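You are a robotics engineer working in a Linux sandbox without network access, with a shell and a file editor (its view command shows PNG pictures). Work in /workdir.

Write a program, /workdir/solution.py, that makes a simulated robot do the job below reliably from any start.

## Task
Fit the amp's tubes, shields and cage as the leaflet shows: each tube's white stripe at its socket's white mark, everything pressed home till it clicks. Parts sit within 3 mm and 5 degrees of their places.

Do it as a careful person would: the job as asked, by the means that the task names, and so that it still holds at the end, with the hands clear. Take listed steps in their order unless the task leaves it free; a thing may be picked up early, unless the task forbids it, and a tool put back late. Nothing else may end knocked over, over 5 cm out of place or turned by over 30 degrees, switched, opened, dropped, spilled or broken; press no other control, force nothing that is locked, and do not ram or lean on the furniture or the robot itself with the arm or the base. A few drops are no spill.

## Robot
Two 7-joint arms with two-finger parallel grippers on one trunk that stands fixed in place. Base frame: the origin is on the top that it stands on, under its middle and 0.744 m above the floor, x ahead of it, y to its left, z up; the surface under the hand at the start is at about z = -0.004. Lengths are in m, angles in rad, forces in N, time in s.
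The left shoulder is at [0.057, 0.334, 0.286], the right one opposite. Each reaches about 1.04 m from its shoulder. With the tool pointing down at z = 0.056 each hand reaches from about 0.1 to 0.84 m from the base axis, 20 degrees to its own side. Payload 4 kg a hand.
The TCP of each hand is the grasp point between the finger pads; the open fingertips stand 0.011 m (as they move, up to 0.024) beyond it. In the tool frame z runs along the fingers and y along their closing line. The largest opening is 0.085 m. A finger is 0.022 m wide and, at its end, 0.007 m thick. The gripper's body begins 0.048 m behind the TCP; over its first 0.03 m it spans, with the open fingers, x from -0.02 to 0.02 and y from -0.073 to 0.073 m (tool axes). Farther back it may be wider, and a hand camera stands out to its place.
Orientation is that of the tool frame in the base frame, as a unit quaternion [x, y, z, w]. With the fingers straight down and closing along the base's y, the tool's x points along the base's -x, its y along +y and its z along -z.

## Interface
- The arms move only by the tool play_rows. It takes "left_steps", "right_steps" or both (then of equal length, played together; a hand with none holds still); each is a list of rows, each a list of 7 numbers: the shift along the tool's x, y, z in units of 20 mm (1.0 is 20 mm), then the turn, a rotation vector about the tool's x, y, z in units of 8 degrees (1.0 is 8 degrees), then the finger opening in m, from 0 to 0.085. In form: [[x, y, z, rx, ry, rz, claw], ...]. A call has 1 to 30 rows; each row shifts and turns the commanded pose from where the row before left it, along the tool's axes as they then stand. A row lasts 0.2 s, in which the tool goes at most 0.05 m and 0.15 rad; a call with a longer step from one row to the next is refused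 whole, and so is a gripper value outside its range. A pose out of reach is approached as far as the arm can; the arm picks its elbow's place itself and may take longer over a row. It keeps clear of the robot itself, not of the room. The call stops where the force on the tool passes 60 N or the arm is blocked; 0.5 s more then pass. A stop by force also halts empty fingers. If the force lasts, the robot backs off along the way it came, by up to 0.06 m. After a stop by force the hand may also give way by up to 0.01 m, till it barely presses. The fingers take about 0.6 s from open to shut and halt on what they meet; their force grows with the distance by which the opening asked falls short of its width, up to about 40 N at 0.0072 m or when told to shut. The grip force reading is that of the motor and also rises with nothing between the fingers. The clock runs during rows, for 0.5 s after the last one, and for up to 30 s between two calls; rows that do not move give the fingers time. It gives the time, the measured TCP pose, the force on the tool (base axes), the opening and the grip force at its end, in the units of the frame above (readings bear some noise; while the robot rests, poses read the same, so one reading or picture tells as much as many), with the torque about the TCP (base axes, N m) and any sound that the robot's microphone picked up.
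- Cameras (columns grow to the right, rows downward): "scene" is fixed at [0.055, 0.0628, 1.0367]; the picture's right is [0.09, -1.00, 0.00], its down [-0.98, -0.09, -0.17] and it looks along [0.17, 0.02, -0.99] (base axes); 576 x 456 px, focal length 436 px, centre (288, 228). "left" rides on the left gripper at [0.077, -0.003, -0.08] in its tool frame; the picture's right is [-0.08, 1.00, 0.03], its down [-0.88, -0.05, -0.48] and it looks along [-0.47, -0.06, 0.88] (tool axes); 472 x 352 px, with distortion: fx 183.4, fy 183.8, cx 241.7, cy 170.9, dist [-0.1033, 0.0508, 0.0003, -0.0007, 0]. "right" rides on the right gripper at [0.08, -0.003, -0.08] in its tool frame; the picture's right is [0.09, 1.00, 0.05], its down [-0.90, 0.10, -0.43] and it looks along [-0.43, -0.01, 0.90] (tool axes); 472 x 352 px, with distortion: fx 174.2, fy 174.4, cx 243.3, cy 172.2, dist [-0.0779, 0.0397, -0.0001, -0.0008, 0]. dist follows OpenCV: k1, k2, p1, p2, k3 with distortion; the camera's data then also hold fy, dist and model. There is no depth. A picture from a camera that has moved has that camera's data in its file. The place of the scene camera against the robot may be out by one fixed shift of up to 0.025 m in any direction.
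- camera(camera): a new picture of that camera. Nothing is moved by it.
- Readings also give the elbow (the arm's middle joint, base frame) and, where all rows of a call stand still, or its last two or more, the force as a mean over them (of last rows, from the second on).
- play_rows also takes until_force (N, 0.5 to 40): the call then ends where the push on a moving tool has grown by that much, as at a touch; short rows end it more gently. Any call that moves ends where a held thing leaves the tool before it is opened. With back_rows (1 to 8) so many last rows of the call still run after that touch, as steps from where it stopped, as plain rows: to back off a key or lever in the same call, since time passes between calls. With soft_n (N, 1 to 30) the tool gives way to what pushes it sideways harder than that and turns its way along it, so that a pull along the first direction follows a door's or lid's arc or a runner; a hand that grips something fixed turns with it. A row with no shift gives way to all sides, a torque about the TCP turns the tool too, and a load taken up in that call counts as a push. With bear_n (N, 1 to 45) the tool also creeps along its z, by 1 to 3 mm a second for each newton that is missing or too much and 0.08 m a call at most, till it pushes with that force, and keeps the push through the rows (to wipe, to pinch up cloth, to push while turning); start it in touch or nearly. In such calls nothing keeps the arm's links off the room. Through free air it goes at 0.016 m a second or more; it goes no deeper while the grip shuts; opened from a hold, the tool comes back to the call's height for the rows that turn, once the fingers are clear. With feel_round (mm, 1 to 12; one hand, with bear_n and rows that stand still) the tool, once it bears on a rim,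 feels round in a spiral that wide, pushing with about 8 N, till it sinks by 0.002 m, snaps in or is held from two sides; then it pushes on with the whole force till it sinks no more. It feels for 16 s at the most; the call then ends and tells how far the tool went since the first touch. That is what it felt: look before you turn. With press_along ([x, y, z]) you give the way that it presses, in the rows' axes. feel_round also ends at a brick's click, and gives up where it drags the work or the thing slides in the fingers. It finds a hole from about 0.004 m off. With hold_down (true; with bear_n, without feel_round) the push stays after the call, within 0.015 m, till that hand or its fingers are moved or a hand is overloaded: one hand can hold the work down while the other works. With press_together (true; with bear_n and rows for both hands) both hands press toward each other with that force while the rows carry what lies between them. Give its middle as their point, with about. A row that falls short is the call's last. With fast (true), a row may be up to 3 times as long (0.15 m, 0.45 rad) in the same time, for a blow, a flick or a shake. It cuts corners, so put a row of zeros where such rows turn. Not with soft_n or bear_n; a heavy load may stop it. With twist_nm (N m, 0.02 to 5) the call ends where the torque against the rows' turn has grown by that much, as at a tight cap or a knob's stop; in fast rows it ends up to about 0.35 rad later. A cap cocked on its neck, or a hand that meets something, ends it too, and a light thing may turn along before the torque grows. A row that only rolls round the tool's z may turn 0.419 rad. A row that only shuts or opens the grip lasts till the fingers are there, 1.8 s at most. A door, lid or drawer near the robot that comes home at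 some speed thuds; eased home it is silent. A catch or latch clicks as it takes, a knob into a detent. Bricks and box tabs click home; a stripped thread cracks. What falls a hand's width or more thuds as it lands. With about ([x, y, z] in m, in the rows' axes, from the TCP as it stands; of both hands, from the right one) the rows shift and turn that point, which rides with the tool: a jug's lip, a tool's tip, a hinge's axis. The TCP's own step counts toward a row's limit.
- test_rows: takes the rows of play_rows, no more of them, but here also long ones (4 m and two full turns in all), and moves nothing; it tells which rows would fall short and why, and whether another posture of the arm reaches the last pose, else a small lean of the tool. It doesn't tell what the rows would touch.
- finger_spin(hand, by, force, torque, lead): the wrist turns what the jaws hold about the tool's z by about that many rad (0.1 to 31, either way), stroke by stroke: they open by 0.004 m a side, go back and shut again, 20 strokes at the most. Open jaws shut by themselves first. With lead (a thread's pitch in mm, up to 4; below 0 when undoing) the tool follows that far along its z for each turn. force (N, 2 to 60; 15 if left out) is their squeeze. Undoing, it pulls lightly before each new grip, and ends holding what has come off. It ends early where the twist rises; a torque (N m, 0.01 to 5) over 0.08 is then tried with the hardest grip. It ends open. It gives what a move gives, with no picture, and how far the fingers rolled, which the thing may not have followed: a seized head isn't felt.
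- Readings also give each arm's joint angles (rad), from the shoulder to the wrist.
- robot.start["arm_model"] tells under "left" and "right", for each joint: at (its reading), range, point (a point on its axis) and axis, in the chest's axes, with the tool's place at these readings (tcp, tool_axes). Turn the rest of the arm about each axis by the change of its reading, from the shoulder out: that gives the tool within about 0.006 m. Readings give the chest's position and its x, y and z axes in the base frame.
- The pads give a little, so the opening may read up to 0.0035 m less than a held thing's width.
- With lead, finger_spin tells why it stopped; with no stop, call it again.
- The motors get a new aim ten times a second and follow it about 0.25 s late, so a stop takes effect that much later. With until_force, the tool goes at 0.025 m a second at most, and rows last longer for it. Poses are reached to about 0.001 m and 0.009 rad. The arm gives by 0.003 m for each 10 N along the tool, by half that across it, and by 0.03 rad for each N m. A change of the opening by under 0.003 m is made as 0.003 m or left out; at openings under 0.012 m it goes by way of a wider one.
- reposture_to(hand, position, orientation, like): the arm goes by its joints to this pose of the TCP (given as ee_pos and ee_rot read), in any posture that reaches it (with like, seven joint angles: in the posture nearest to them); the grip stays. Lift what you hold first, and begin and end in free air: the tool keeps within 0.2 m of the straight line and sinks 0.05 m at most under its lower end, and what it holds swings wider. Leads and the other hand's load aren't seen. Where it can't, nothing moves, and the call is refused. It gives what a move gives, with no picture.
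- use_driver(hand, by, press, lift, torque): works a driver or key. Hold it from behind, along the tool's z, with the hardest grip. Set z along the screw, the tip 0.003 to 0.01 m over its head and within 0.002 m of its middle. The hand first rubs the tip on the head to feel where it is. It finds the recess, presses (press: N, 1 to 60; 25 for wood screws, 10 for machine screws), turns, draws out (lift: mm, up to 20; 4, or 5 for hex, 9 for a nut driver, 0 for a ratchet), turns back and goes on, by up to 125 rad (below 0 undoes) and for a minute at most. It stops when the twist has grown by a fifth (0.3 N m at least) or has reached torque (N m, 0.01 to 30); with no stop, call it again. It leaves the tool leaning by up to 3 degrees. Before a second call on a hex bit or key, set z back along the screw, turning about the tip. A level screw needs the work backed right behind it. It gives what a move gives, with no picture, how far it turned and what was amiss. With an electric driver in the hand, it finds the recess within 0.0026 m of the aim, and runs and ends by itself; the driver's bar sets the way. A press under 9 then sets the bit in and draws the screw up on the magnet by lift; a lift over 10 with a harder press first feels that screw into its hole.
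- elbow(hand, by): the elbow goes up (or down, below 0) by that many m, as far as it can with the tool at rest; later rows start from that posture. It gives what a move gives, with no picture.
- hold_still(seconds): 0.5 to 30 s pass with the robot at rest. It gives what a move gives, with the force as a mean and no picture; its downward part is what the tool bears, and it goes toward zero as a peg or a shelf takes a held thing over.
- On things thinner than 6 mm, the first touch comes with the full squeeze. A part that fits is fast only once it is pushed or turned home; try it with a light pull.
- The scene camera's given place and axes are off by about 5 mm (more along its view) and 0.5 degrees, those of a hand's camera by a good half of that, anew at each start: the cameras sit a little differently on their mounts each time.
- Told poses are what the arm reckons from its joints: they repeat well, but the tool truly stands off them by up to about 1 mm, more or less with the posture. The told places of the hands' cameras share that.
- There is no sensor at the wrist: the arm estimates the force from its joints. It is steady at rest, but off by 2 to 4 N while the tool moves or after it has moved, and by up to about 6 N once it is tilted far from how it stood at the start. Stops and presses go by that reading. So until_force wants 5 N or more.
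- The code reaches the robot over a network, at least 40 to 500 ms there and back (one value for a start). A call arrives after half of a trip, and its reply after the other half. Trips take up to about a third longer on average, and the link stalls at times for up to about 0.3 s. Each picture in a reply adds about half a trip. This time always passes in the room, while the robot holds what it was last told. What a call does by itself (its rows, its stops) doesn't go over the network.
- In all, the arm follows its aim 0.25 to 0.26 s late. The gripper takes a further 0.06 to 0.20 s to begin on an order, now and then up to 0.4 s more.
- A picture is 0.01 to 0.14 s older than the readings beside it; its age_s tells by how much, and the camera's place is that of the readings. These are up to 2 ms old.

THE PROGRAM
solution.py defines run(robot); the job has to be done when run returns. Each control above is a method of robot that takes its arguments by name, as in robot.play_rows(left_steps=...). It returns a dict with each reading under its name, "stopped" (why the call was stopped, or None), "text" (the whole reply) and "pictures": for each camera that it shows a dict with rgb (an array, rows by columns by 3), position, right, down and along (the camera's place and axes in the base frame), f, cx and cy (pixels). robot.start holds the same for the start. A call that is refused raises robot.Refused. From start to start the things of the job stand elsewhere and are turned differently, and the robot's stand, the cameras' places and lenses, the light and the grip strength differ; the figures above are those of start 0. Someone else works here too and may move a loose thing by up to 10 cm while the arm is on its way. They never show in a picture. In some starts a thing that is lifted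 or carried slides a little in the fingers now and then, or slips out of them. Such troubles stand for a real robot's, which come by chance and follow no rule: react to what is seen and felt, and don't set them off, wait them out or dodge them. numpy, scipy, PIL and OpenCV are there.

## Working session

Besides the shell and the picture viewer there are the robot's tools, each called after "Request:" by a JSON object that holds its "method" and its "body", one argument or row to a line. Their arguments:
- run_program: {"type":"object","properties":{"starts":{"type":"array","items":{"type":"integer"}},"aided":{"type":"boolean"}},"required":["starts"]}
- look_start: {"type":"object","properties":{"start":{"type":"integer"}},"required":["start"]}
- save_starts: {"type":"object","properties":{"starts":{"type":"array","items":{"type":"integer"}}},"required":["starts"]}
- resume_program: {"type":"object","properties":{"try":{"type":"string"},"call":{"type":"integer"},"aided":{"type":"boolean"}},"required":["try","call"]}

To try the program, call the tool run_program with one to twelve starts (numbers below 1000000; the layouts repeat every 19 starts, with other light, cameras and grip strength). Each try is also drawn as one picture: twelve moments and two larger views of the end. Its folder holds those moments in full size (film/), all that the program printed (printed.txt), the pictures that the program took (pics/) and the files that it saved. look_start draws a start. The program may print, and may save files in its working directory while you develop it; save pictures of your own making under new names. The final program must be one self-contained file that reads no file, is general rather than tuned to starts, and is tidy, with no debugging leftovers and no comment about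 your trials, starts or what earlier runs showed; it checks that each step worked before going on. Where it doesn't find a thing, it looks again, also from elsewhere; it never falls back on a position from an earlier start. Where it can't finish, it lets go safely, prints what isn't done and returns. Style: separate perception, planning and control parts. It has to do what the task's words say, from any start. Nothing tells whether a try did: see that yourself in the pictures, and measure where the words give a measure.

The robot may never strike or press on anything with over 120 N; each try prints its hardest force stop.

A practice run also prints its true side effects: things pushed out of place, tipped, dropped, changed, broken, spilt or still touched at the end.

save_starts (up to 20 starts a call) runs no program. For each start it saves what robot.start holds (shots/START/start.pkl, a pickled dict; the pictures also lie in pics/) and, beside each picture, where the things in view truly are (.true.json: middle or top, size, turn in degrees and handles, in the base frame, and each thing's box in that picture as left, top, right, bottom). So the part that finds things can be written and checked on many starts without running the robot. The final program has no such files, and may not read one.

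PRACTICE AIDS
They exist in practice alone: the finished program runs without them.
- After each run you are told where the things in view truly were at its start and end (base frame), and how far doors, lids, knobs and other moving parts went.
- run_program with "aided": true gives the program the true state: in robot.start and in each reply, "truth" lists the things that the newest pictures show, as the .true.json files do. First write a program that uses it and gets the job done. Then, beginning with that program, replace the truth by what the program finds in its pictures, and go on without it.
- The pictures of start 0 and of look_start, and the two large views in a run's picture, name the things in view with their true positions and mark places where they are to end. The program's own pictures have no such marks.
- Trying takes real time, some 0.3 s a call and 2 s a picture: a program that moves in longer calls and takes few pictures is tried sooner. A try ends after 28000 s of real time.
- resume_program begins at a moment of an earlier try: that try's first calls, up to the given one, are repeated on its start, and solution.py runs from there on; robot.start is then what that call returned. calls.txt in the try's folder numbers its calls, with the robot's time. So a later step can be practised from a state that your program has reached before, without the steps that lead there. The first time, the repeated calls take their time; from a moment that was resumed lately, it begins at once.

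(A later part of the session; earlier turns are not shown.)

```bash
cd /workdir && cat src/a_head.py src/b_kit.py src/m_arm.py
```

```text
"""Fits a tube amp's tubes, shields and cage with two arms.

A part that lies on the bench is lifted by one hand and passed to the other, which takes it by
its top. The free hand's camera then measures how it is held, and the part is lowered onto its
seat and pressed home.

Sections: geometry, the kit, perception, planning, control, the job.
"""
from contextlib import suppress
from copy import copy
from dataclasses import dataclass, field, replace
from functools import cached_property, lru_cache, partial
from itertools import islice

import cv2
import numpy as np
from scipy import ndimage
from scipy.linalg import expm
from scipy.optimize import least_squares
from scipy.spatial.transform import Rotation

# ======================================================================================
# Geometry
# ======================================================================================

EX, EY, EZ = np.eye(3)
DOWN = np.diag([-1.0, 1.0, -1.0])
HANDS = ("left", "right")
DEBUG = {}  # DEV
note = checkpoint = lambda *a, **k: None  # DEV


def other(hand):
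    return "right" if hand == "left" else "left"


def unit(v):
    v = np.asarray(v, float)
    return v / (np.linalg.norm(v, axis=-1, keepdims=True) + 1e-12)


def turn(rotvec):
    return Rotation.from_rotvec(rotvec).as_matrix()


def rotvec(matrix):
    return Rotation.from_matrix(matrix).as_rotvec()


def wrap(angle):
    return (angle + np.pi) % (2 * np.pi) - np.pi


def heading(angle):
    angle = np.asarray(angle, float)
    return np.stack([np.cos(angle), np.sin(angle), np.zeros_like(angle)], -1)


def pose(position=(0, 0, 0), axes=np.eye(3)):
    matrix = np.eye(4)
    matrix[:3, :3], matrix[:3, 3] = axes, position
    return matrix


def spin(angle):
    return pose(axes=turn(EZ * angle))


def inverse(matrix):
    return pose(-matrix[:3, :3].T @ matrix[:3, 3], matrix[:3, :3].T)


def carry(matrix, points):
    return np.asarray(points, float) @ matrix[:3, :3].T + matrix[:3, 3]


def axes_from(z, x_hint):
    """Axes with the given z, and x as near to the hint as can be."""
    z = unit(z)
    y = np.cross(z, x_hint)
    if np.linalg.norm(y) < 1e-6:
        y = np.cross(z, np.roll(x_hint, 1))
    y = unit(y)
    return np.column_stack([np.cross(y, z), y, z])


def on_level(motion, point):
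    """The share of a motion, as it moves a point, that goes along the bench."""
    axes = turn(EZ * rotvec(motion[:3, :3]))
    return pose((carry(motion, point) - axes @ point) * [1, 1, 0], axes)


def grid(*ticks):
    return np.stack(np.meshgrid(*ticks, indexing="ij"), -1).reshape(-1, len(ticks))


def interpolate(start, end, step, swing):
    """Evenly spaced poses after `start` up to `end`, at most a step and a swing apart."""
    shift, twist = end[:3, 3] - start[:3, 3], rotvec(start[:3, :3].T @ end[:3, :3])
    count = max(1, int(np.ceil(max(np.linalg.norm(shift) / step, np.linalg.norm(twist) / swing))))
    return [pose(start[:3, 3] + shift * share, start[:3, :3] @ turn(twist * share))
            for share in np.arange(1, count + 1) / count]


def angles_to(degrees, step):
    return np.radians(np.arange(0, degrees, step))


def bearing(azimuth, elevation):
    return np.cos(elevation) * heading(azimuth) + np.sin(elevation) * EZ


@dataclass
class Solid:
    """A box, or a cylinder along its z, given by its middle's pose and its half sizes."""
    frame: np.ndarray
    half: np.ndarray
    is_round: bool = False

    def distance(self, points):
        local = (points - self.frame[:3, 3]) @ self.frame[:3, :3]
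        if self.is_round:
            over = np.stack([np.hypot(local[..., 0], local[..., 1]) - self.half[0],
                             np.abs(local[..., 2]) - self.half[2]], -1)
        else:
            over = np.abs(local) - self.half
        return np.sqrt((np.maximum(over, 0) ** 2).sum(-1)) + np.minimum(over.max(-1), 0)

    def hides(self, eye, points):
        """Whether the lines from the eye to the points pass through the solid."""
        start = carry(inverse(self.frame), eye)
        run = carry(inverse(self.frame), points) - start + 1e-12
        ends = np.stack([(-self.half - start) / run, (self.half - start) / run])
        enter, leave = ends.min(0).max(-1), ends.max(0).min(-1)
        if self.is_round:
            square = (run[..., :2] ** 2).sum(-1)
            middle = -(run[..., :2] @ start[:2]) / square
            chord = np.sqrt(np.maximum(middle ** 2 - (start[:2] @ start[:2] - self.half[0] ** 2) / square, 0))
            enter, leave = np.maximum(enter, middle - chord), np.minimum(leave, middle + chord)
        return np.maximum(enter, 0) < np.minimum(leave, 1)


def block(frame, low, high, is_round=False):
    low, high = np.asarray(low, float), np.asarray(high, float)
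    return Solid(frame @ pose((low + high) / 2), (high - low) / 2, is_round)
# ======================================================================================
# The kit. Sizes are nominal; one common scale is measured on the amp.
# ======================================================================================

# The amp's frame lies on the bench under its row of sockets: x to its back, y to its left.
# The sockets' marks face its front.
SOCKET_Y = np.array([0.108, 0.045, -0.035, -0.095])
SOCKET_TOP, SOCKET_RADIUS, PIN_CIRCLE = 0.0754, 0.0155, 0.0088
CHASSIS = np.array([(-0.05, -0.15, 0.009), (0.12, 0.15, 0.062)])
TRANSFORMERS = np.array([(0.045, -0.125, 0.062), (0.115, 0.125, 0.13)])
CONTROLS = np.array([(-0.066, -0.135, 0.018), (-0.05, 0.05, 0.052)])
PLATE = np.array([(-0.023, -0.119, 0.062), (0.023, -0.011, 0.066)])

HOLDER = np.array([(-0.119, -0.0245, 0.003), (0.119, 0.0245, 0.022)])
HOLDER_PAD = np.array([(-0.12, -0.03, 0.0), (0.12, 0.03, 0.003)])
HOLDER_HOLES = grid((-0.09, -0.03, 0.03, 0.09), [0], [0.01])
PAGE_WIDTH, PAGE_HEIGHT, PAGE_LEAN = 0.412, 0.3, np.radians(30)

PINS, LABEL, BASE_TOP = 0.012, (0.0185, 0.0235), 0.033
CAGE_BAR = 0.0585


@dataclass
class Amp:
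    frame: np.ndarray
    scale: float

    @property
    def bench(self):
        return self.frame[2, 3]

    def point(self, local):
        return carry(self.frame, self.scale * np.asarray(local, float))

    def socket(self, index):
        return self.point([0, SOCKET_Y[index], SOCKET_TOP])

    def nudged(self, change):
        """Shifted by x, y, z, turned about the vertical and scaled."""
        return Amp(pose(change[:3]) @ self.frame @ spin(change[3]), self.scale + change[4])

    def solids(self):
        return [block(self.frame, *self.scale * box) for box in (CHASSIS * [(1, 1, 0), (1, 1, 1)], TRANSFORMERS, CONTROLS)]


@dataclass(frozen=True)
class Kind:
    """A sort of part. Its frame lies at its foot, with z toward its top; seated, it has the amp's axes.

    If it goes down to within `lead_in` of its seat without a push, it has found its way in.
    """
    name: str
    length: float
    radius: float
    top_radius: float
    base_tone: tuple = ()
    half_width: float = 0.0
    lead_in: float = 0.0045

    @property
    def is_tube(self):
        return bool(self.base_tone)

    @property
    def anchor(self):
        """The height of its most telling spot."""
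        return (PINS + BASE_TOP) / 2 if self.is_tube else self.length / 2


PREAMP = Kind("preamp tube", 0.0715, 0.0142, 0.0132, (0.92, 0.58, 0.33))
POWER = Kind("power tube", 0.0895, 0.0155, 0.0145, (0.3, 0.3, 0.3))
RECTIFIER = Kind("rectifier", 0.0965, 0.016, 0.0151, (1.1, 0.32, 0.3))
SHIELD = Kind("shield", 0.077, 0.0185, 0.0185, lead_in=0.0055)
CAGE = Kind("cage", 0.106, 0.0265, 0.0265, half_width=0.058, lead_in=0.0036)
TUBES = (PREAMP, POWER, RECTIFIER)

# The leaflet's steps: each part and where its foot sits in the amp's frame.
STEPS = [(kind, (0, y, SOCKET_TOP - PINS)) for kind, y in zip((PREAMP, PREAMP, POWER, RECTIFIER), SOCKET_Y)]
STEPS += [(SHIELD, (0, y, CHASSIS[1, 2])) for y in SOCKET_Y[:2]]
STEPS += [(CAGE, (0, SOCKET_Y[2:].mean(), CHASSIS[1, 2]))]


@dataclass(eq=False)
class Part:
    kind: Kind
    scale: float
    frame: np.ndarray
    score: float = 0.0

    @property
    def length(self):
        return self.kind.length * self.scale

    @property
    def radius(self):
        return self.kind.radius * self.scale

    @property
    def axis(self):
        return self.frame[:3, 2]

    @property
    def is_standing(self):
        return self.axis[2] > 0.9

    @property
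    def middle(self):
        return carry(self.frame, EZ * self.length / 2)

    @property
    def corners(self):
        side = max(self.radius, self.kind.half_width * self.scale)
        return np.array([(-self.radius, -side, 0), (self.radius, side, self.length)])

    def point(self, local):
        return carry(self.frame, self.scale * np.asarray(local, float))

    def moved(self, matrix):
        return replace(self, frame=matrix @ self.frame)

    def flipped(self):
        """The same place, with top and foot exchanged."""
        return replace(self, frame=self.frame @ pose(EZ * self.length, np.diag([1.0, -1.0, -1.0])))

    def solid(self):
        return block(self.frame, *self.corners, self.kind is not CAGE)
# ======================================================================================
# Planning: the arms
# ======================================================================================

LEVER = 0.3


def split_zyz(matrices):
    """Both ways to write each rotation as turns about z, y and z."""
    m = matrices
    first = np.stack([np.arctan2(m[:, 1, 2], m[:, 0, 2]), np.arccos(np.clip(m[:, 2, 2], -1, 1)),
                      np.arctan2(m[:, 2, 1], -m[:, 2, 0])], -1)
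    return first, wrap(first * [1, -1, 1] + [np.pi, 0, np.pi])


class Arm:
    """Kinematics of one arm in the base frame. Postures are rows of seven joint angles.

    The wrist is kept bent to one side, so that no move leads through its straight, singular posture.
    """

    def __init__(self, model, chest):
        self.at = np.array(model["at"])
        self.low, self.high = np.array(model["range"]).T
        self.low[5] = 0.2
        self.points = carry(chest, model["point"])
        self.axes = unit(np.array(model["axis"]) @ chest[:3, :3].T)
        tool_axes = Rotation.from_matrix(np.array(model["tool_axes"]).T).as_matrix()
        self.tool = chest @ pose(model["tcp"], tool_axes)
        self.skew = np.array([np.cross(np.eye(3), axis) for axis in self.axes])
        points, axes, tool = (x[0] for x in self.forward(np.zeros(7)))
        self.signs = np.sign(axes[np.arange(7), [2, 1, 2, 1, 2, 1, 2]])
        self.shoulder = np.append(points[0, :2], points[1, 2])
        self.upper, self.fore = points[3, 2] - points[1, 2], points[5, 2] - points[3, 2]
        self.hand = tool[2, 3] - points[5, 2]
        self.upright = tool[:3, :3]

    def forward(self, postures):
        """Joint points, joint axes and tool poses."""
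        change = np.atleast_2d(postures) - self.at
        count = len(change)
        sines, versines = np.sin(change)[..., None, None], 1 - np.cos(change)[..., None, None]
        rotation, shift = np.tile(np.eye(3), (count, 1, 1)), np.zeros((count, 3))
        points, axes = np.empty((2, count, 7, 3))
        for i, skew in enumerate(self.skew):
            points[:, i] = rotation @ self.points[i] + shift
            axes[:, i] = rotation @ self.axes[i]
            rotation = rotation @ (np.eye(3) + sines[:, i] * skew + versines[:, i] * (skew @ skew))
            shift = points[:, i] - rotation @ self.points[i]
        tools = np.tile(np.eye(4), (count, 1, 1))
        tools[:, :3, :3] = rotation @ self.tool[:3, :3]
        tools[:, :3, 3] = rotation @ self.tool[:3, 3] + shift
        return points, axes, tools

    def slack(self, postures):
        """Distance to the nearest joint limit."""
        return np.minimum(postures - self.low, self.high - postures).min(-1)

    @staticmethod
    def _jacobians(points, axes, tools):
        return np.concatenate([np.cross(axes, tools[:, None, :3, 3] - points), LEVER * axes], -1)

    def leverage(self, postures):
        """The tool's travel per radian in its weakest direction; zero in a singular posture."""
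        return np.linalg.svd(self._jacobians(*self.forward(postures)), compute_uv=False)[:, -1]

    def settle(self, postures, targets, rounds=4):
        """Least change of the postures that puts the tool at the targets, and whether it does."""
        postures = np.array(np.atleast_2d(postures), float)
        for _ in range(rounds):
            points, axes, tools = self.forward(postures)
            error = np.hstack([targets[..., :3, 3] - tools[:, :3, 3],
                               LEVER * rotvec(targets[..., :3, :3] @ tools[:, :3, :3].transpose(0, 2, 1))])
            jacobian = self._jacobians(points, axes, tools)
            normal = jacobian.transpose(0, 2, 1) @ jacobian + 1e-5 * np.eye(6)
            postures += np.clip((jacobian @ np.linalg.solve(normal, error[..., None]))[..., 0], -0.4, 0.4)
        return postures, np.linalg.norm(error, axis=1) < 0.002

    def bend(self, target):
        """The elbow's angle for a tool pose."""
        span = np.linalg.norm(target[:3, 3] - self.hand * target[:3, 2] - self.shoulder)
        return np.arccos(np.clip((span ** 2 - self.upper ** 2 - self.fore ** 2) / (2 * self.upper * self.fore), -1, 1))

    def has_room_for(self, target):
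        return 0.45 < self.bend(target) < self.high[3] - 0.05

    def postures(self, target, slack=0.08):
        """Postures that reach a tool pose, with the elbow at places all round its circle."""
        line = target[:3, 3] - self.hand * target[:3, 2] - self.shoulder
        span, bend = np.linalg.norm(line), self.bend(target)
        if not self.has_room_for(target):
            return np.empty((0, 7))
        along = (self.upper ** 2 - self.fore ** 2 + span ** 2) / (2 * span)
        outward = heading(np.radians(np.arange(-126, 127, 14))) @ axes_from(line, EZ).T
        upper = unit(along * unit(line) + np.sqrt(self.upper ** 2 - along ** 2) * outward)
        hinge = unit(np.cross(upper, line))
        shoulder = np.stack([np.cross(hinge, upper), hinge, upper], -1)
        wrist = (shoulder @ turn(EY * bend)).transpose(0, 2, 1) @ target[:3, :3] @ self.upright.T
        elbow = np.full((len(upper), 1), bend)
        found = np.vstack([np.hstack([a, elbow, b]) for a in split_zyz(shoulder) for b in split_zyz(wrist)])
        found *= self.signs
        found = found[self.slack(found) > slack - 0.05]
        if not len(found):
            return found
        found, reached = self.settle(found, target, 3)
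        return found[reached & (self.slack(found) > slack)]
```

```bash
cd /workdir && cat src/n_world.py src/r_body.py
```

```text
# ======================================================================================
# Planning: room to move
# ======================================================================================

NO_BALLS = np.empty((0, 4))


def trunk_solids():
    """The mast between the robot's arms, and the plates that they stand on."""
    return [block(pose(), (-0.06, -0.056, -0.02), (0.052, 0.056, 0.1), True),
            *(block(pose((0.057, y, 0)), (-0.05, -0.05, -0.02), (0.05, 0.05, 0.017)) for y in (-0.334, 0.334)),
            block(pose(), (-0.12, -0.032, 0.09), (0.078, 0.032, 0.135)),
            block(pose((-0.005, 0, 0.12), turn(EY * -0.245)), (-0.028, -0.028, 0), (0.028, 0.028, 0.9), True)]


def unknown_room():
    """What to keep clear of before anything has been seen."""
    return trunk_solids() + [block(pose(), (-1, -2, -1), (2, 2, 0.15)), block(pose(), (0.45, -2, -1), (2, 2, 0.29)),
                             block(pose(), (0.64, -2, -1), (2, 2, 2))]


def room(bench, headroom):
    """The bench top with headroom over it, the wall behind the leaflet, and the unseen sides."""
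    page = bench.leaflet
    foot = pose(carry(page.frame, page.half * [-1, 0, -1]), axes_from(EZ, page.frame[:3, 0]))
    return [block(pose(), (-1, -2, -1), (2, 2, bench.amp.bench + headroom)), block(foot, (0.21, -2, -1), (2, 2, 2)),
            block(pose(), (0.4, 0.53, -1), (2, 2, 0.29)), block(pose(), (-1, 0.56, -1), (2, 2, 0.08)),
            block(pose(), (-1, -2, -1), (2, -0.58, 0.15))]


def fingertip(width):
    """How far the fingertips stand beyond the TCP at an opening."""
    return np.sqrt(0.0575 ** 2 - (width / 2 - 0.0057) ** 2) - 0.033


def hand_balls(width, camera):
    """Balls (x, y, z, radius) in the tool frame that fill out a hand with its camera."""
    tip, half = fingertip(width), width / 2
    swing = 0.695 - np.arcsin((half - 0.0057) / 0.0575)
    crank = np.array([0.0306 + 0.0317 * np.cos(swing - 0.12), -0.0835 + 0.0317 * np.sin(swing - 0.12)])
    side = [(x, half + radius - 0.0005, tip - back, radius) for back, radius in ((0.0035, 0.0042), (0.01, 0.0052))
            for x in (radius - 0.0117, 0, 0.0117 - radius)]
    side += [(x, half + 0.007, tip - 0.019, 0.007) for x in (-0.005, 0.005)]
    side += [(x, half + 0.009, tip - 0.031, 0.009) for x in (-0.004, 0.004)]
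    side += [(0, half + 0.017, tip - 0.043, 0.011)]
    for y, z in np.linspace([half + 0.0075, tip - 0.0445], [0.0132, -0.0775], 4)[:3]:
        side += [(x, y, z, 0.0075) for x in (-0.013, 0.013)]
    for y, z in np.linspace([half + 0.0255, tip - 0.051], crank, 3):
        side += [(x, y, z, 0.01) for x in (-0.006, 0.006)]
    side += [(x, 0.021, -0.086, 0.023) for x in (-0.009, 0.009)]
    side += [(0.052, 0.028, -0.158, 0.024), (-0.04, 0.008, -0.1, 0.022)]
    side = np.array(side)
    middle = [(0, 0, -0.115, 0.043), (0, 0, -0.155, 0.046), (0.052, 0, -0.158, 0.024),
              (*(camera + [0.006, 0, -0.014]), 0.026)]
    return np.vstack([side, side * [1, -1, 1, 1], middle])


def place_balls(frames, balls):
    """The balls as they stand at each of the poses."""
    frames = frames.reshape(-1, 4, 4)
    centres = balls[:, :3] @ frames[:, :3, :3].transpose(0, 2, 1) + frames[:, None, :3, 3]
    return np.concatenate([centres, np.broadcast_to(balls[:, 3:], centres.shape[:2] + (1,))], -1)


def link_balls(points):
    """Balls along the upper arm, the forearm and the wrist, from the joints' points."""
    balls = []
    for start, end, shares, radius in ((1, 3, np.linspace(0, 1, 8), 0.062),
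                                       (3, 5, np.linspace(0.17, 1, 6), 0.054),
                                       (5, 6, (0.33, 0.66), 0.046)):
        for share in shares:
            centre = points[:, start] + share * (points[:, end] - points[:, start])
            balls.append(np.column_stack([centre, np.full(len(centre), radius)]))
    return np.stack(balls, 1)


def gap_to_solids(balls, solids, horizon=0.06):
    """For each set of balls its least distance to the solids, up to the horizon."""
    gaps = np.full(len(balls), horizon)
    low, high = balls[..., :3].min(0), balls[..., :3].max(0)
    spread = np.linalg.norm(high - low, axis=1) / 2 + balls[0, :, 3]
    for solid in solids:
        near = solid.distance((low + high) / 2) - spread < horizon
        if near.any():
            gaps = np.minimum(gaps, (solid.distance(balls[:, near, :3]) - balls[:, near, 3]).min(1))
    return gaps


def gap_to_balls(balls, others):
    """For each set of balls its least distance to other balls."""
    squares = ((balls[..., :3] ** 2).sum(-1)[..., None] + (others[..., :3] ** 2).sum(-1)[..., None, :]
               - 2 * balls[..., :3] @ np.swapaxes(others[..., :3], -1, -2))
    return (np.sqrt(np.maximum(squares, 0)) - balls[..., 3:] - others[..., None, :, 3]).min((1, 2))


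@dataclass
class Stance:
    """How an arm stands: its posture, its opening and the balls of its load in the tool frame."""
    arm: Arm
    camera: np.ndarray
    posture: np.ndarray
    width: float
    load: np.ndarray = field(default_factory=NO_BALLS.copy)

    def hand(self):
        return np.vstack([hand_balls(self.width, self.camera[:3, 3]), self.load])

    def balls(self):
        points, _, tools = self.arm.forward(self.posture)
        return np.vstack([link_balls(points)[0], place_balls(tools, self.hand())[0]])

    def column(self):
        return block(pose(self.arm.shoulder), (-0.052, -0.052, -0.4), (0.052, 0.052, 0), True)


class Mover:
    """Plans for one arm among the solids, while the other arm stands still."""

    MARGIN = 0.015
    WEIGHTS = np.array([1.0, 1.2, 0.8, 1.0, 0.6, 0.6, 0.25])

    def __init__(self, stance, partner, solids, partner_balls=None):
        self.stance, self.arm, self.solids = stance, stance.arm, solids
        self.columns = [stance.column(), partner.column()]
        self.hand = stance.hand()
        self.others = partner.balls() if partner_balls is None else partner_balls
        self.random = np.random.default_rng(0)

    def arm_gaps(self, postures):
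        """Clearance of the links, of the hand from its own arm, and of the posture from singular ones."""
        points, _, tools = self.arm.forward(postures)
        links, hand = link_balls(points), place_balls(tools, self.hand)
        gaps = [gap_to_solids(links[:, 1:], self.solids), gap_to_solids(links[:, 8:], self.columns),
                gap_to_solids(hand, self.columns), gap_to_balls(hand, links[:, :7]), self.arm.leverage(postures)]
        if len(self.others):
            gaps.append(gap_to_balls(links, self.others))
        return np.min(gaps, axis=0)

    def hand_gaps(self, tools):
        hand = place_balls(tools, self.hand)
        gaps = gap_to_solids(hand, self.solids + self.columns)
        return np.minimum(gaps, gap_to_balls(hand, self.others)) if len(self.others) else gaps

    def gaps(self, postures):
        return np.minimum(self.arm_gaps(postures), self.hand_gaps(self.arm.forward(postures)[2]))

    def effort(self, postures):
        """Joint travel from the present posture, with a surcharge on awkward postures."""
        travel = np.linalg.norm((postures - self.stance.posture) * self.WEIGHTS, axis=1)
        twisted = np.maximum(np.abs(postures[:, [0, 2, 4]]) - [1.6, 2.0, 1.9], 0).sum(1)
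        cramped = np.maximum(0.25 - self.arm.slack(postures), 0)
        return travel + 1.5 * twisted + 4 * cramped + 0.5 * np.maximum(np.abs(postures[:, 1]) - 1.1, 0)

    def options(self, tool, margin=MARGIN):
        """Clear postures for a tool pose and their efforts, the best first."""
        postures = self.arm.postures(tool)
        if not len(postures):
            return postures, np.empty(0)
        gaps = self.arm_gaps(postures)
        efforts = self.effort(postures) + 20 * np.maximum(0.045 - gaps, 0)
        order = [i for i in np.argsort(efforts) if gaps[i] > margin]
        return postures[order], efforts[order]

    def follow(self, posture, tools, margin=0.008):
        """The posture after straight moves through the tool poses; None if the arm can't follow."""
        trail = []
        for tool in tools:
            for step in interpolate(self.arm.forward(posture)[2][0], tool, 0.03, 0.3):
                (posture,), (reached,) = self.arm.settle(posture, step, 3)
                if not reached or self.arm.slack(posture) < 0.05:
                    return None
                trail.append(posture)
        return posture if self.arm_gaps(np.array(trail)).min() > margin else None

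    def _between(self, a, b):
        return np.linspace(a, b, int(np.abs((b - a) * self.WEIGHTS).sum() / 0.05) + 3)

    def route(self, goal):
        """Postures that lead to the goal by straight joint moves; None if none are found."""
        start = self.stance.posture
        ends = np.array([start, goal])
        end_gaps = self.gaps(ends) - 0.001

        def is_clear(a, b):
            postures = self._between(a, b)
            away = np.linalg.norm((postures[:, None] - ends) * self.WEIGHTS, axis=-1)
            needed = np.minimum(0.022, (end_gaps + 0.03 * away).min(1))
            return all((self.gaps(postures[i::3]) > needed[i::3]).all() for i in range(3))

        path = [start, goal] if is_clear(start, goal) else self._search(start, goal, is_clear)
        if path is None:
            return None
        path = self._shorten(path, is_clear)
        return [posture for a, b in zip(path, path[1:]) for posture in self._legs(a, b)]

    def _search(self, start, goal, is_clear):
        """Grows a tree of clear moves from each end until the two meet."""
        trees = [[[start]], [[goal]]]
        for attempt in range(500):
            grown, facing = trees[attempt % 2], trees[1 - attempt % 2]
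            branch = grown[self.random.integers(len(grown)) if attempt > 12 else 0]
            if attempt < 6 or attempt % 3 == 0:
                shift = self.random.normal(0, 0.01 * min(attempt, 7), 3) + EZ * (0.06 + 0.04 * (attempt // 2 % 3))
                tool = pose(shift) @ self.arm.forward(branch[-1])[2][0]
                new = self.arm.settle(branch[-1], tool)[0][0]
            else:
                pull = self.random.uniform(0, 0.7, 7) * (facing[0][0] - branch[-1])
                new = branch[-1] + pull + self.random.normal(0, 0.25, 7)
            new = np.clip(new, self.arm.low + 0.1, self.arm.high - 0.1)
            if new[3] < 0.4 or min(abs(new[1]), abs(new[5])) < 0.15 or not is_clear(branch[-1], new):
                continue
            grown.append(branch + [new])
            for twig in sorted(facing, key=lambda b: np.linalg.norm((b[-1] - new) * self.WEIGHTS))[:3]:
                if is_clear(new, twig[-1]):
                    path = grown[-1] + twig[::-1]
                    return path[::-1] if attempt % 2 else path
        return None

    @staticmethod
    def _shorten(path, is_clear):
        kept = [0]
        while kept[-1] < len(path) - 1:
            here = kept[-1]
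            kept.append(next(i for i in range(len(path) - 1, here, -1)
                             if i == here + 1 or is_clear(path[here], path[i])))
        return [path[i] for i in kept]

    def _legs(self, a, b):
        """Splits a joint move until the tool keeps near the straight line on each leg."""
        trace = self.arm.forward(np.linspace(a, b, 13))[2][:, :3, 3]
        bulge = np.linalg.norm(trace - np.linspace(trace[0], trace[-1], 13), axis=1).max()
        if bulge < 0.12 and trace[:, 2].min() > min(trace[0, 2], trace[-1, 2]) - 0.03:
            return [b]
        return self._legs(a, (a + b) / 2) + self._legs((a + b) / 2, b)

    def viewpoints(self, target, offsets, rolls):
        """Tool poses and postures that put the camera at one of the offsets from the target.

        Earlier offsets are preferred. The target shows in the half that the fingers leave free.
        """
        sight = self.stance.camera @ pose(axes=turn(EX * 0.2))
        found = []
        for rank, offset in enumerate(offsets):
            eye = pose(target + offset, axes_from(-np.asarray(offset), EY))
            tools = np.array([eye @ spin(roll) @ inverse(sight) for roll in np.radians(rolls)])
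            for tool in tools[self.hand_gaps(tools) > self.MARGIN]:
                postures, efforts = self.options(tool)
                if len(postures):
                    found.append((efforts[0] + 0.6 * rank, tool, postures[0]))
            if len(found) > 2 and min(f[0] for f in found) < 0.6 * rank + 1.6:
                break
        return [(tool, posture) for _, tool, posture in sorted(found, key=lambda f: f[0])]
# ======================================================================================
# Control: the robot
# ======================================================================================

class Setback(Exception):
    """A step did not work; the caller may look again and repeat it."""


class NoWay(Setback):
    """An arm finds no way to a pose. It has met nothing."""


class Body:
    """The robot's readings and its basic moves."""

    def __init__(self, robot):
        self.robot, self.readings = robot, dict(robot.start)
        chest = pose(self.readings["chest position"], np.array(self.readings["chest axes"]).T)
        self.arms = {hand: Arm(self.readings["arm_model"][hand], chest) for hand in HANDS}
        self.cameras = {hand: inverse(self.tool(hand)) @ View(self.readings["pictures"][hand], hand).told
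                        for hand in HANDS}
        self.mounts = {camera: np.zeros(6) for camera in HANDS + ("scene",)}
        self.aims = {hand: self.tool(hand) for hand in HANDS}
        self.openings = {hand: OPEN for hand in HANDS}
        self.loads = {hand: NO_BALLS for hand in HANDS}
        self.has_clicked = False
        self.attempt = 0

    def variation(self, size):
        """A level shift that is new at each repeated attempt, so that things are seen from elsewhere."""
        return size * min(self.attempt, 1) * heading(2.4 * self.attempt)

    def choose(self, plans):
        """The best of the plans, or at a repeated attempt one of the next best; None if there are none."""
        return ([None] + list(islice(plans, self.attempt % 4 + 1)))[-1]

    def tool(self, hand):
        return pose(self.readings[hand + "_ee_pos"], Rotation.from_quat(self.readings[hand + "_ee_rot"]).as_matrix())

    def posture(self, hand):
        return np.array(self.readings[hand + "_joint angles"])

    def width(self, hand):
        return float(np.clip(self.readings[hand + "_width"], 0, OPEN))

    def force(self, hand):
        return np.array(self.readings[hand + "_ft_force"])

    def stance(self, hand):
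        return Stance(self.arms[hand], self.cameras[hand], self.posture(hand), self.width(hand), self.loads[hand])

    def stances(self, hands):
        return {hand: self.stance(hand) for hand in hands}

    def mover(self, hand, solids):
        return Mover(self.stance(hand), self.stance(other(hand)), solids)

    def _take_in(self, reply):
        self.readings.update(reply)
        self.has_clicked |= "snap" in str(reply.get("heard"))
        return reply["stopped"]

    def picture(self, camera):
        data = self.robot.camera(camera=camera)["pictures"][camera]
        view = View(data, camera, self.mounts[camera])
        view.tools = {hand: self.tool(hand) for hand in HANDS}
        view.blockers = np.vstack([replace(self.stance(hand), load=NO_BALLS).balls() for hand in HANDS])
        return view

    def play(self, hand, aims, **options):
        """Leads the tool through the poses, one a row. Tells why it stopped early, if it did."""
        for first in range(0, len(aims), 30):
            rows, before = [], self.aims[hand]
            for aim in aims[first:first + 30]:
                step, before = inverse(before) @ aim, aim
                rows.append([*(step[:3, 3] / 0.02).tolist(), *(np.degrees(rotvec(step[:3, :3])) / 8).tolist(),
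                             float(self.openings[hand])])
            try:
                stopped = self._take_in(self.robot.play_rows(**{hand + "_steps": rows}, **options))
            except self.robot.Refused as refusal:
                raise Setback(f"the {hand} arm refused a move: {refusal}") from None
            self.aims[hand] = self.tool(hand) if stopped else before
            if stopped:
                return stopped
        return None

    def glide(self, hand, target, step=0.025, swing=0.12, **options):
        return self.play(hand, interpolate(self.aims[hand], target, step, swing), **options)

    def shift(self, hand, way, step=0.025):
        return self.glide(hand, pose(way) @ self.aims[hand], step)

    def back_off(self, hand):
        return self.glide(hand, self.aims[hand] @ pose(EZ * -0.065), 0.012)

    def grip(self, hand, opening):
        self.openings[hand] = float(np.clip(opening, 0, OPEN))
        self.play(hand, [self.aims[hand]] * 2)
        return self.width(hand)

    def travel(self, hand, tool, posture, solids):
        """Goes by the joints to a tool pose along a clear route."""
        route = self.mover(hand, solids).route(posture)
        if route is None:
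            raise NoWay(f"there is no clear route for the {hand} arm")
        for like in route[:-1]:
            self.swing(hand, like)
        self.swing(hand, route[-1], tool)

    def roll(self, hand, tool, posture, angle):
        """Turns the last joint by an angle from a posture, and fetches the elbow back if it has wandered."""
        aim = tool @ spin(self.arms[hand].signs[6] * angle)
        note("roll", q=self.posture(hand), drift=np.abs(self.posture(hand) - posture)[:6].max(), lev=self.arms[hand].leverage(self.posture(hand))[0])  # DEV
        if np.abs(self.posture(hand) - posture)[:6].max() > 0.5:
            self.swing(hand, np.append(posture[:6], posture[6] + angle), aim)
        elif stopped := self.glide(hand, aim, swing=0.25):
            raise Setback(f"the {hand} hand was stopped as it turned: {stopped}")

    def swing(self, hand, like, aim=None, halvings=3):
        """One straight move of the joints; in halves where the arm won't take it whole."""
        aim = self.arms[hand].forward(like)[2][0] if aim is None else aim
        try:
            stopped = self._take_in(self.robot.reposture_to(
                hand=hand, position=aim[:3, 3].tolist(), like=like.tolist(),
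                orientation=Rotation.from_matrix(aim[:3, :3]).as_quat().tolist()))
        except self.robot.Refused as refusal:
            note("refused", hand=hand, a=self.posture(hand), b=like, text=str(refusal)[:40])  # DEV
            if not halvings:
                raise NoWay(f"the {hand} arm refused a move: {refusal}") from None
            self.swing(hand, (self.posture(hand) + like) / 2, None, halvings - 1)
            self.swing(hand, like, aim, halvings - 1)
            return
        self.aims[hand] = self.tool(hand) if stopped else aim
        if stopped:
            raise Setback(f"the {hand} arm was stopped: {stopped}")
        if np.abs(self.posture(hand) - like).max() > 0.6:
            raise NoWay(f"the {hand} arm took another posture than planned")
```

```bash
cd /workdir && cat src/s_scout.py src/u_job.py; cat dev/mk.sh; cat dev/util.py | head -80
```

```text
# ======================================================================================
# Control: looking about
# ======================================================================================

# Where along the row of sockets to look, from which azimuth and elevation, and the camera's rolls.
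CALIBRATION_VIEWS = [(0.03, 115, 48, range(0, 360, 30)), (0.06, 180, 62, range(0, 360, 30)),
                     (-0.06, 180, 62, range(0, 360, 30)), (0.02, 180, 80, (0, 15, -15)),
                     (0, 180, 85, (90, 75, 105)), (-0.02, 180, 80, (180, 165, 195))]


def overhead(distance):
    """Camera offsets: straight above if the arm gets there, else leaning."""
    return [distance * EZ, (distance + 0.04) * EZ] + [
        distance * bearing(azimuth, np.radians(elevation)) / np.sin(np.radians(elevation))
        for elevation in (70, 50) for azimuth in angles_to(360, 90)]


def aslant(distance, azimuth, elevation):
    """Camera offsets near a bearing, which is given in degrees."""
    return [(distance + more) * bearing(np.radians(azimuth + aside), np.radians(elevation + higher))
            for more, higher in ((0, 0), (0.03, 12)) for aside in (0, 25, -25)]


def azimuth_of(way):
    return np.degrees(np.arctan2(way[1], way[0]))


def hands_for(point):
    """Both hands, the nearer first."""
    return HANDS if point[1] > 0 else HANDS[::-1]


class Scout:
    """Takes the hands about the bench, and keeps what their cameras have found."""

    def __init__(self, body):
        self.body, self.bench = body, None
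        self.is_surveyed = self.is_amp_in_doubt = False

    def solids(self, without=None, headroom=0.04):
        return unknown_room() if self.bench is None else room(self.bench, headroom) + self.bench.solids(without)

    def travel(self, hand, tool, posture):
        self.body.travel(hand, tool, posture, self.solids())

    def look(self, hand, target, offsets, headroom=0.04, rolls=range(0, 360, 30)):
        """A list with the picture of a target from one of the offsets, empty if the hand gets to none."""
        body, solids = self.body, self.solids(headroom=headroom)
        for tool, posture in body.mover(hand, solids).viewpoints(np.asarray(target, float), offsets, rolls)[:3]:
            try:
                body.travel(hand, tool, posture, solids)
            except NoWay:
                continue
            return [body.picture(hand)]
        return []

    def park(self, hand):
        place = np.array([0.38, 0.4 if hand == "left" else -0.4, 0.36])
        if np.linalg.norm(self.body.tool(hand)[:3, 3] - place) < 0.01:
            return
        mover = self.body.mover(hand, self.solids())
        tools = [pose(place, DOWN) @ spin(angle) for angle in angles_to(360, 90)]
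        for (posture, _), tool in sorted(((reachable(mover, [tool]), tool) for tool in tools), key=lambda o: o[0][1]):
            if posture is not None:
                with suppress(NoWay):
                    return self.travel(hand, tool, posture)
        raise NoWay(f"the {hand} arm can't get out of the way")

    def find_amp(self):
        """Finds the amp and the leaflet, and calibrates the hand cameras on the sockets."""
        self.bench, views, amp = None, [], None
        for hand in HANDS:
            self.park(hand)
        for hand, y in (("left", 0.0), ("left", 0.15), ("right", -0.15), ("right", 0.0)):
            self.park(other(hand))
            views += self.look(hand, (0.4, y, 0.05) + self.body.variation(0.03), aslant(0.42, 180, 75))
            if (amp := spot_amp(views[-1:])) is not None:
                break
        else:
            raise Setback("the amp is not in sight")
        for hand, side in zip(HANDS, (1, -1)):
            self.park(other(hand))
            for y, azimuth in ((0.05, 180), (0.22, 170)):
                target = amp.point([0.2, side * y, 0.1]) + self.body.variation(0.03)
                views += self.look(hand, target, aslant(0.42, side * azimuth, 55))
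        if (leaflet := find_leaflet(views, amp)) is None:
            raise Setback("the leaflet is not in sight")
        self.bench, close = Bench(amp, leaflet), []
        for hand, side in (("right", -1), ("left", 1)):
            self.park(other(hand))
            for y, azimuth, elevation, rolls in CALIBRATION_VIEWS:
                offsets = [distance * bearing(np.radians(side * azimuth), np.radians(elevation))
                           for distance in (0.17, 0.195, 0.22)]
                close += self.look(hand, amp.point([0, side * y, SOCKET_TOP]), offsets, 0.105, rolls)
        if (amp := calibrate(close, amp, self.body.mounts)) is None:
            raise Setback("the sockets are not seen well enough")
        self.bench = Bench(amp, find_leaflet(views, amp) or leaflet)
        note("amp", amp=amp, leaflet=self.bench.leaflet, views=views + close, mounts=self.body.mounts, support=DEBUG["leaflet"])  # DEV

    def survey(self, wanted):
        """Looks over the whole bench for the wanted parts, and again from other places if one is missing."""
        bench, views = self.bench, []
        for shift in (0.0, 0.065):
            places = grid(np.arange(0.13, 0.6, 0.13) - shift, np.arange(-0.35, 0.43, 0.14) - shift, [bench.amp.bench])
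            places += EY * bench.amp.frame[1, 3] / 2 + self.body.variation(0.03)
            places = [place for place in places if bench.leaflet.distance(place + 0.05 * EZ) > 0]
            for hand in HANDS:
                self.park(other(hand))
                for place in sorted((p for p in places if hands_for(p)[0] == hand), key=lambda p: abs(p[1])):
                    views += self.look(hand, place, overhead(0.26), 0.115)
            bench.locate_holder(views)
            if bench.holder is not None and wanted[0].is_tube:
                views += self.look_at_holder()
            bench.survey(views, wanted)
            note("survey", bench=bench, views=views, wanted=wanted, found=[(p.kind.name, round(p.score, 2), p.middle) for p in bench.loose])  # DEV
            if sum(part.score > FOUND for part in bench.loose) == len(wanted):
                break
        self.is_surveyed = True

    def look_at_holder(self):
        holder, views = self.bench.holder, []
        hand = hands_for(holder[:3, 3])[0]
        self.park(other(hand))
        for azimuth, x in ((90, 0.05), (90, -0.05), (-90, 0)):
            offsets = aslant(0.25, azimuth_of(holder[:3, 0]) + azimuth, 48)
            views += self.look(hand, carry(holder, [x, 0, 0.05]), offsets, 0.115)
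        return views

    def examine(self, part):
        """Fits a loose part anew from close by, and finds which end is its top."""
        bench, views = self.bench, []
        distance = 0.21 if part.kind is CAGE else 0.17
        azimuths = azimuth_of(part.axis) + np.array((0, 180, 90) if part.kind is SHIELD else (45, 165, 285))
        for hand in hands_for(part.middle):
            self.park(other(hand))
            for offsets in [overhead(distance)] + [aslant(distance, azimuth, 52) for azimuth in azimuths]:
                views += self.look(hand, part.middle + self.body.variation(0.015), offsets)
            if len(views) > 2:
                break
        found = refine(part, views, bench.screens(part))
        note("examine", part=part, found=found, views=views, screens=bench.screens(part), score=found.score, shift=found.middle - part.middle, ends=None if part.kind.is_tube else DEBUG.get("ends"))  # DEV
        rivals = [refine(Part(kind, part.scale, part.frame), views, bench.screens(part)).score
                  for kind in TUBES if part.kind.is_tube and kind is not part.kind]
        if found.score < max(rivals + [FOUND]):
            bench.mistaken.append(part)
            raise Setback(f"the {part.kind.name} is not where it was expected")
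        part.frame, part.score = found.frame, found.score
        bench.refit_near(part, views)

    def confirm(self, part, hand):
        """A last look before a hand closes in, since someone may have moved the part."""
        views = [self.body.picture(hand)]
        seen = fit_part(part, [slide(0.002 * way) for way in (EX, EY)], views)
        note("confirm", part=part, found=seen, views=views, score=seen.score, like=likeness(seen, views), shift=seen.middle - part.middle)  # DEV
        if seen.score + 0.25 * np.sqrt(likeness(seen, views)) < 0.3:
            raise Setback(f"the {part.kind.name} has moved")

    def look_at_seat(self, hand, seat):
        """Views of a seat from the amp's front and from above. They also show if the amp has shifted."""
        bench, views = self.bench, []
        target = seat.point(EZ * 0.03) + self.body.variation(0.02)
        for aside in (-30, 30):
            offsets = aslant(0.24 if seat.kind is CAGE else 0.18, azimuth_of(-bench.amp.frame[:3, 0]) + aside, 48)
            views += self.look(hand, target, offsets)
        views += self.look(hand, bench.amp.point([0, 0, SOCKET_TOP]), overhead(0.25))
        if not bench.follow_amp(views):
            raise Setback("the amp is not where it was")
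        self.is_amp_in_doubt = False
        return views
# ======================================================================================
# The job
# ======================================================================================

class Job:
    """Takes the leaflet's steps in order, and repeats what does not work."""

    def __init__(self, robot):
        self.body = Body(robot)
        self.scout = Scout(self.body)
        self.handler = Handler(self.body, self.scout)
        self.steps = list(STEPS)

    def persist(self, action, tries):
        """Repeats an action until it goes through. Tells if it did."""
        for attempt in range(tries):
            self.body.attempt = attempt
            checkpoint(self)  # DEV
            try:
                action()
                return True
            except Setback as setback:
                print(f"Setback: {setback}.")
                note("setback", text=str(setback))  # DEV
                self.handler.recover()
        return False

    def seat(self, step):
        kind, place = step
        amp = self.scout.bench.amp
        return Part(kind, amp.scale, pose(amp.point(place), amp.frame[:3, :3]))

    def fit_next(self):
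        """Carries the next step on from wherever it stands."""
        scout, handler = self.scout, self.handler
        wanted = [kind for kind, _ in self.steps]
        if handler.held is None:
            if not scout.is_surveyed:
                scout.survey(wanted)
            handler.pick(wanted[0])
        if not is_top_hold(handler.held):
            handler.hand_over()
        if scout.is_amp_in_doubt:
            scout.park(handler.hand)
            scout.look_at_seat(other(handler.hand), self.seat(self.steps[0]))
        handler.inspect()
        if handler.is_barely_held():
            handler.put_down()
            raise Setback(f"the {wanted[0].name} has to be gripped anew")
        handler.insert(self.seat(self.steps[0]))

    def verify(self):
        """Looks whether the part that clicked last sits as it should."""
        scout, bench = self.scout, self.scout.bench
        seat = bench.seated[-1]
        hand = min(HANDS, key=lambda h: np.linalg.norm(self.body.tool(h)[:3, 3] - seat.middle))
        views = scout.look_at_seat(hand, seat)
        found = fit_part(seat, [slide(0.003 * way) for way in (EX, EY)], views, bench.screens(seat))
        stripe = stripe_angle(found, views[:2], bench.screens(seat)) if seat.kind.is_tube else np.pi
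        note("verify", part=seat, found=found, views=views, bench=bench, score=found.score, shift=found.middle - seat.middle, stripe=stripe and np.degrees(stripe) - 180, followed=DEBUG["amp"])  # DEV
        if found.score < FOUND / 2 or np.linalg.norm(found.middle - seat.middle) > 0.003:
            raise Setback(f"the {seat.kind.name} is not seen on its seat")
        if stripe is None or abs(stripe - np.pi) > np.radians(5):
            raise Setback(f"the stripe of the {seat.kind.name} is not seen at its mark")

    def clear_hands(self):
        for hand in HANDS:
            self.scout.park(hand)

    def work(self):
        is_ready, doubtful = self.persist(self.scout.find_amp, 4), []
        while is_ready and self.steps and self.persist(self.fit_next, 16):
            kind, _ = self.steps.pop(0)
            if not self.persist(self.verify, 3):
                doubtful.append(kind.name)
        if self.handler.held is not None:
            self.persist(self.handler.put_down, 4)
        self.persist(self.clear_hands, 3)
        if doubtful:
            print("Clicked, but not seen to sit right:", ", ".join(doubtful))
        if self.steps:
            print("Not fitted:", ", ".join(kind.name for kind, _ in self.steps))
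        else:
            print("All parts have clicked home.")


def run(robot):
    Job(robot).work()
#!/bin/bash
# dev build: dev/sol.py = all sources; solution.py = harness. optional arg: checkpoint to resume from
cd /workdir; for f in src/*.py; do cat $f; echo; echo; done > dev/sol.py; python3 -m py_compile dev/sol.py
if [ -n "$1" ]; then sed "s|^RESUME=None|RESUME='/workdir/$1'|" dev/harness.py > solution.py; else cp dev/harness.py solution.py; fi
import os; os.environ["OMP_NUM_THREADS"]=os.environ["OPENBLAS_NUM_THREADS"]="1"
import sys, json, glob, pickle, os
for f in sorted(glob.glob('/workdir/src/*.py')):
    exec(compile(open(f).read(),f,'exec'),globals())
np.set_printoptions(precision=4,suppress=True,linewidth=170)
def load(p):
    d=json.load(open(p[:-4]+'.json')); d['rgb']=cv2.imread(p)[:,:,::-1]
    return View(d,p.split('_')[-1][:-4])
def tri(obs):
    A=np.zeros((3,3));b=np.zeros(3)
    for v,px in obs:
        r=v.rays([px])[0]; M=np.eye(3)-np.outer(r,r); A+=M; b+=M@v.eye
    return np.linalg.solve(A,b)
def save(n,im): cv2.imwrite(f'/workdir/v/{n}.png',np.clip(im,0,255).astype(np.uint8)[...,::-1] if im.ndim==3 else np.clip(im,0,255).astype(np.uint8))
def tile(ims,cols):
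    ims=[np.dstack([i]*3) if i.ndim==2 else i for i in ims]
    h=max(i.shape[0] for i in ims); w=max(i.shape[1] for i in ims)
    ims=[np.pad(i,((0,h-i.shape[0]),(0,w-i.shape[1]),(0,0))) for i in ims]
    while len(ims)%cols: ims.append(np.zeros_like(ims[0]))
    return np.vstack([np.hstack(ims[i:i+cols]) for i in range(0,len(ims),cols)])
DATA=sorted(glob.glob('/workdir/runs/009_*/views.pkl')+glob.glob('/workdir/runs/01[01]_*/views.pkl'),key=lambda p:int(p.split('start')[1].split('/')[0]))
def mkview(d):
    v=View.__new__(View); v.__dict__.update({k:x for k,x in d.items() if k in('camera','tools','blockers','rgb','told','mount','focal','centre','dist')}); v.drift=0; return v
def num(p): return int(p.split('start')[1].split('/')[0])
def data(p):
    if isinstance(p,int): p=[q for q in DATA if num(q)==p][0]
    T,out=pickle.load(open(p,'rb'))
    return T,[(t,mkview(d)) for t,d in out]
def label(im,t): im=np.ascontiguousarray(np.clip(im,0,255).astype(np.uint8)); cv2.putText(im,str(t),(2,12),0,.42,(255,255,0),1); return im
def cdata(n):
    T,vs=data(n); f,s,m=pickle.load(open('/workdir/dev/cal.pkl','rb'))[n]
    for t,v in vs: v.mount=m[v.camera]
    return T,vs,Amp(f,s)
NUMS=[num(p) for p in DATA]
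KN={'preamp tube':PREAMP,'power tube':POWER,'rectifier tube':RECTIFIER,'tube shield':SHIELD,'tube cage':CAGE}
def draw(v,pts,centre,r,size=300,col=(0,255,0)):
    px=v.project(np.asarray(centre,float)); k=size/2/r
    M=np.array([[k,0,size/2-px[0]*k],[0,k,size/2-px[1]*k]])
    im=cv2.warpAffine(np.clip(v.tone*110,0,255).astype(np.uint8),M,(size,size),flags=cv2.INTER_CUBIC)
    for q in v.project(np.reshape(pts,(-1,3))):
        x,y=np.rint(M@[*q,1]).astype(int)
        if 0<=x<size and 0<=y<size: im[y,x]=col
    return im
def drawpart(v,p,size=300,zoom=.75):
    return draw(v,carry(p.frame,part_outline(p,carry(inverse(p.frame),v.eye))),p.middle,v.focal[0]*p.length*zoom*(1.3 if p.kind is CAGE else 1)/np.linalg.norm(v.eye-p.middle),size)
WANT=[PREAMP,PREAMP,POWER,RECTIFIER,SHIELD,SHIELD,CAGE]
def true_leaflet(T):
    t=T['leaflet'][0]; k=t['size'][0]/.412; L=pose([*t['centre'][:2],t['foot_top_z'][0]])@spin(np.radians(t['yaw']+90))
    return block(L@pose([-.095*k,0,0],turn(EY*.524)),(-.002,-.208*k,0),(.16,.208*k,.305*k))
def drawplan(plan,parts,solids=(),k=1):
    im=cv2.resize(np.clip(plan.tone*110,0,255).astype(np.uint8)[::-1,::-1],None,fx=k,fy=k,interpolation=cv2.INTER_CUBIC)
    px=lambda p:tuple(np.rint((((plan.sheet[-1,-1]-p)/plan.STEP)[[1,0]]+.5)*k-.5).astype(int).tolist())
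    for p in parts:
        cv2.line(im,px(p.frame[:3,3]),px(p.frame[:3,3]+p.axis*p.length),(0,255,0)); cv2.circle(im,px(p.frame[:3,3]),2,(0,255,0))
        cv2.putText(im,f'{p.kind.name[:3]}{p.score*100:.0f}',px(p.middle),0,.35,(255,255,0))
    for s in solids:
        c=carry(s.frame,heading(np.arange(0,6.3,.3))*s.half[0]) if s.is_round else carry(s.frame,np.array([(1,1,0),(1,-1,0),(-1,-1,0),(-1,1,0)])*s.half)
        cv2.polylines(im,[np.array([px(q) for q in c])],True,(0,255,255))
    return im
import types
_m=types.ModuleType('sol'); _m.__dict__.update(globals()); sys.modules['sol']=_m
def N(run,i):
    return pickle.load(open(glob.glob(f'/workdir/runs/{run}/n/{i:03d}_*.pkl')[0],'rb'))
def notes(pat,tag):
    for p in sorted(glob.glob(f'/workdir/runs/{pat}/n/*_{tag}.pkl')):
        yield p.split('/')[3]+'/'+p.split('/')[-1][:3],pickle.load(open(p,'rb'))
class _R:
    def __init__(s,n): s.start=pickle.load(open(f'/workdir/shots/{n}/start.pkl','rb'))
def mkjob(n):
    j=Job(_R(n)); j.bench=pickle.load(open(f'/workdir/dev/bench_{n}.pkl','rb')); return j
def schem(b,extra=(),k=560,lines=()):
    im=np.full((int(.72*k),int(.95*k),3),40,np.uint8)
    px=lambda p:(int((.5-p[1])*k),int((.7-p[0])*k))
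    def poly(s,col):
        c=carry(s.frame,grid((-1,1),(-1,1),(-1,1))*s.half) if not(s.is_round and s.frame[2,2]>.9) else carry(s.frame,heading(np.arange(0,6.3,.3))*s.half[0])
        cv2.polylines(im,[cv2.convexHull(np.array([px(q) for q in c]))],True,col)
    for s in b.amp.solids()+[b.leaflet]+trunk_solids()[:3]+b.holder_solids()[:1]+b.clutter: poly(s,(150,150,150))
    for p,col in [(p,{PREAMP:(255,160,0),POWER:(0,200,255),RECTIFIER:(255,50,50)}.get(p.kind,(255,255,255))) for p in b.loose]+[(p,(0,255,0)) for p in extra]:
        poly(p.solid(),col); cv2.circle(im,px(p.frame[:3,3]),3,col,-1)
    for a,c in lines: cv2.arrowedLine(im,px(a),px(c),(255,0,255))
```

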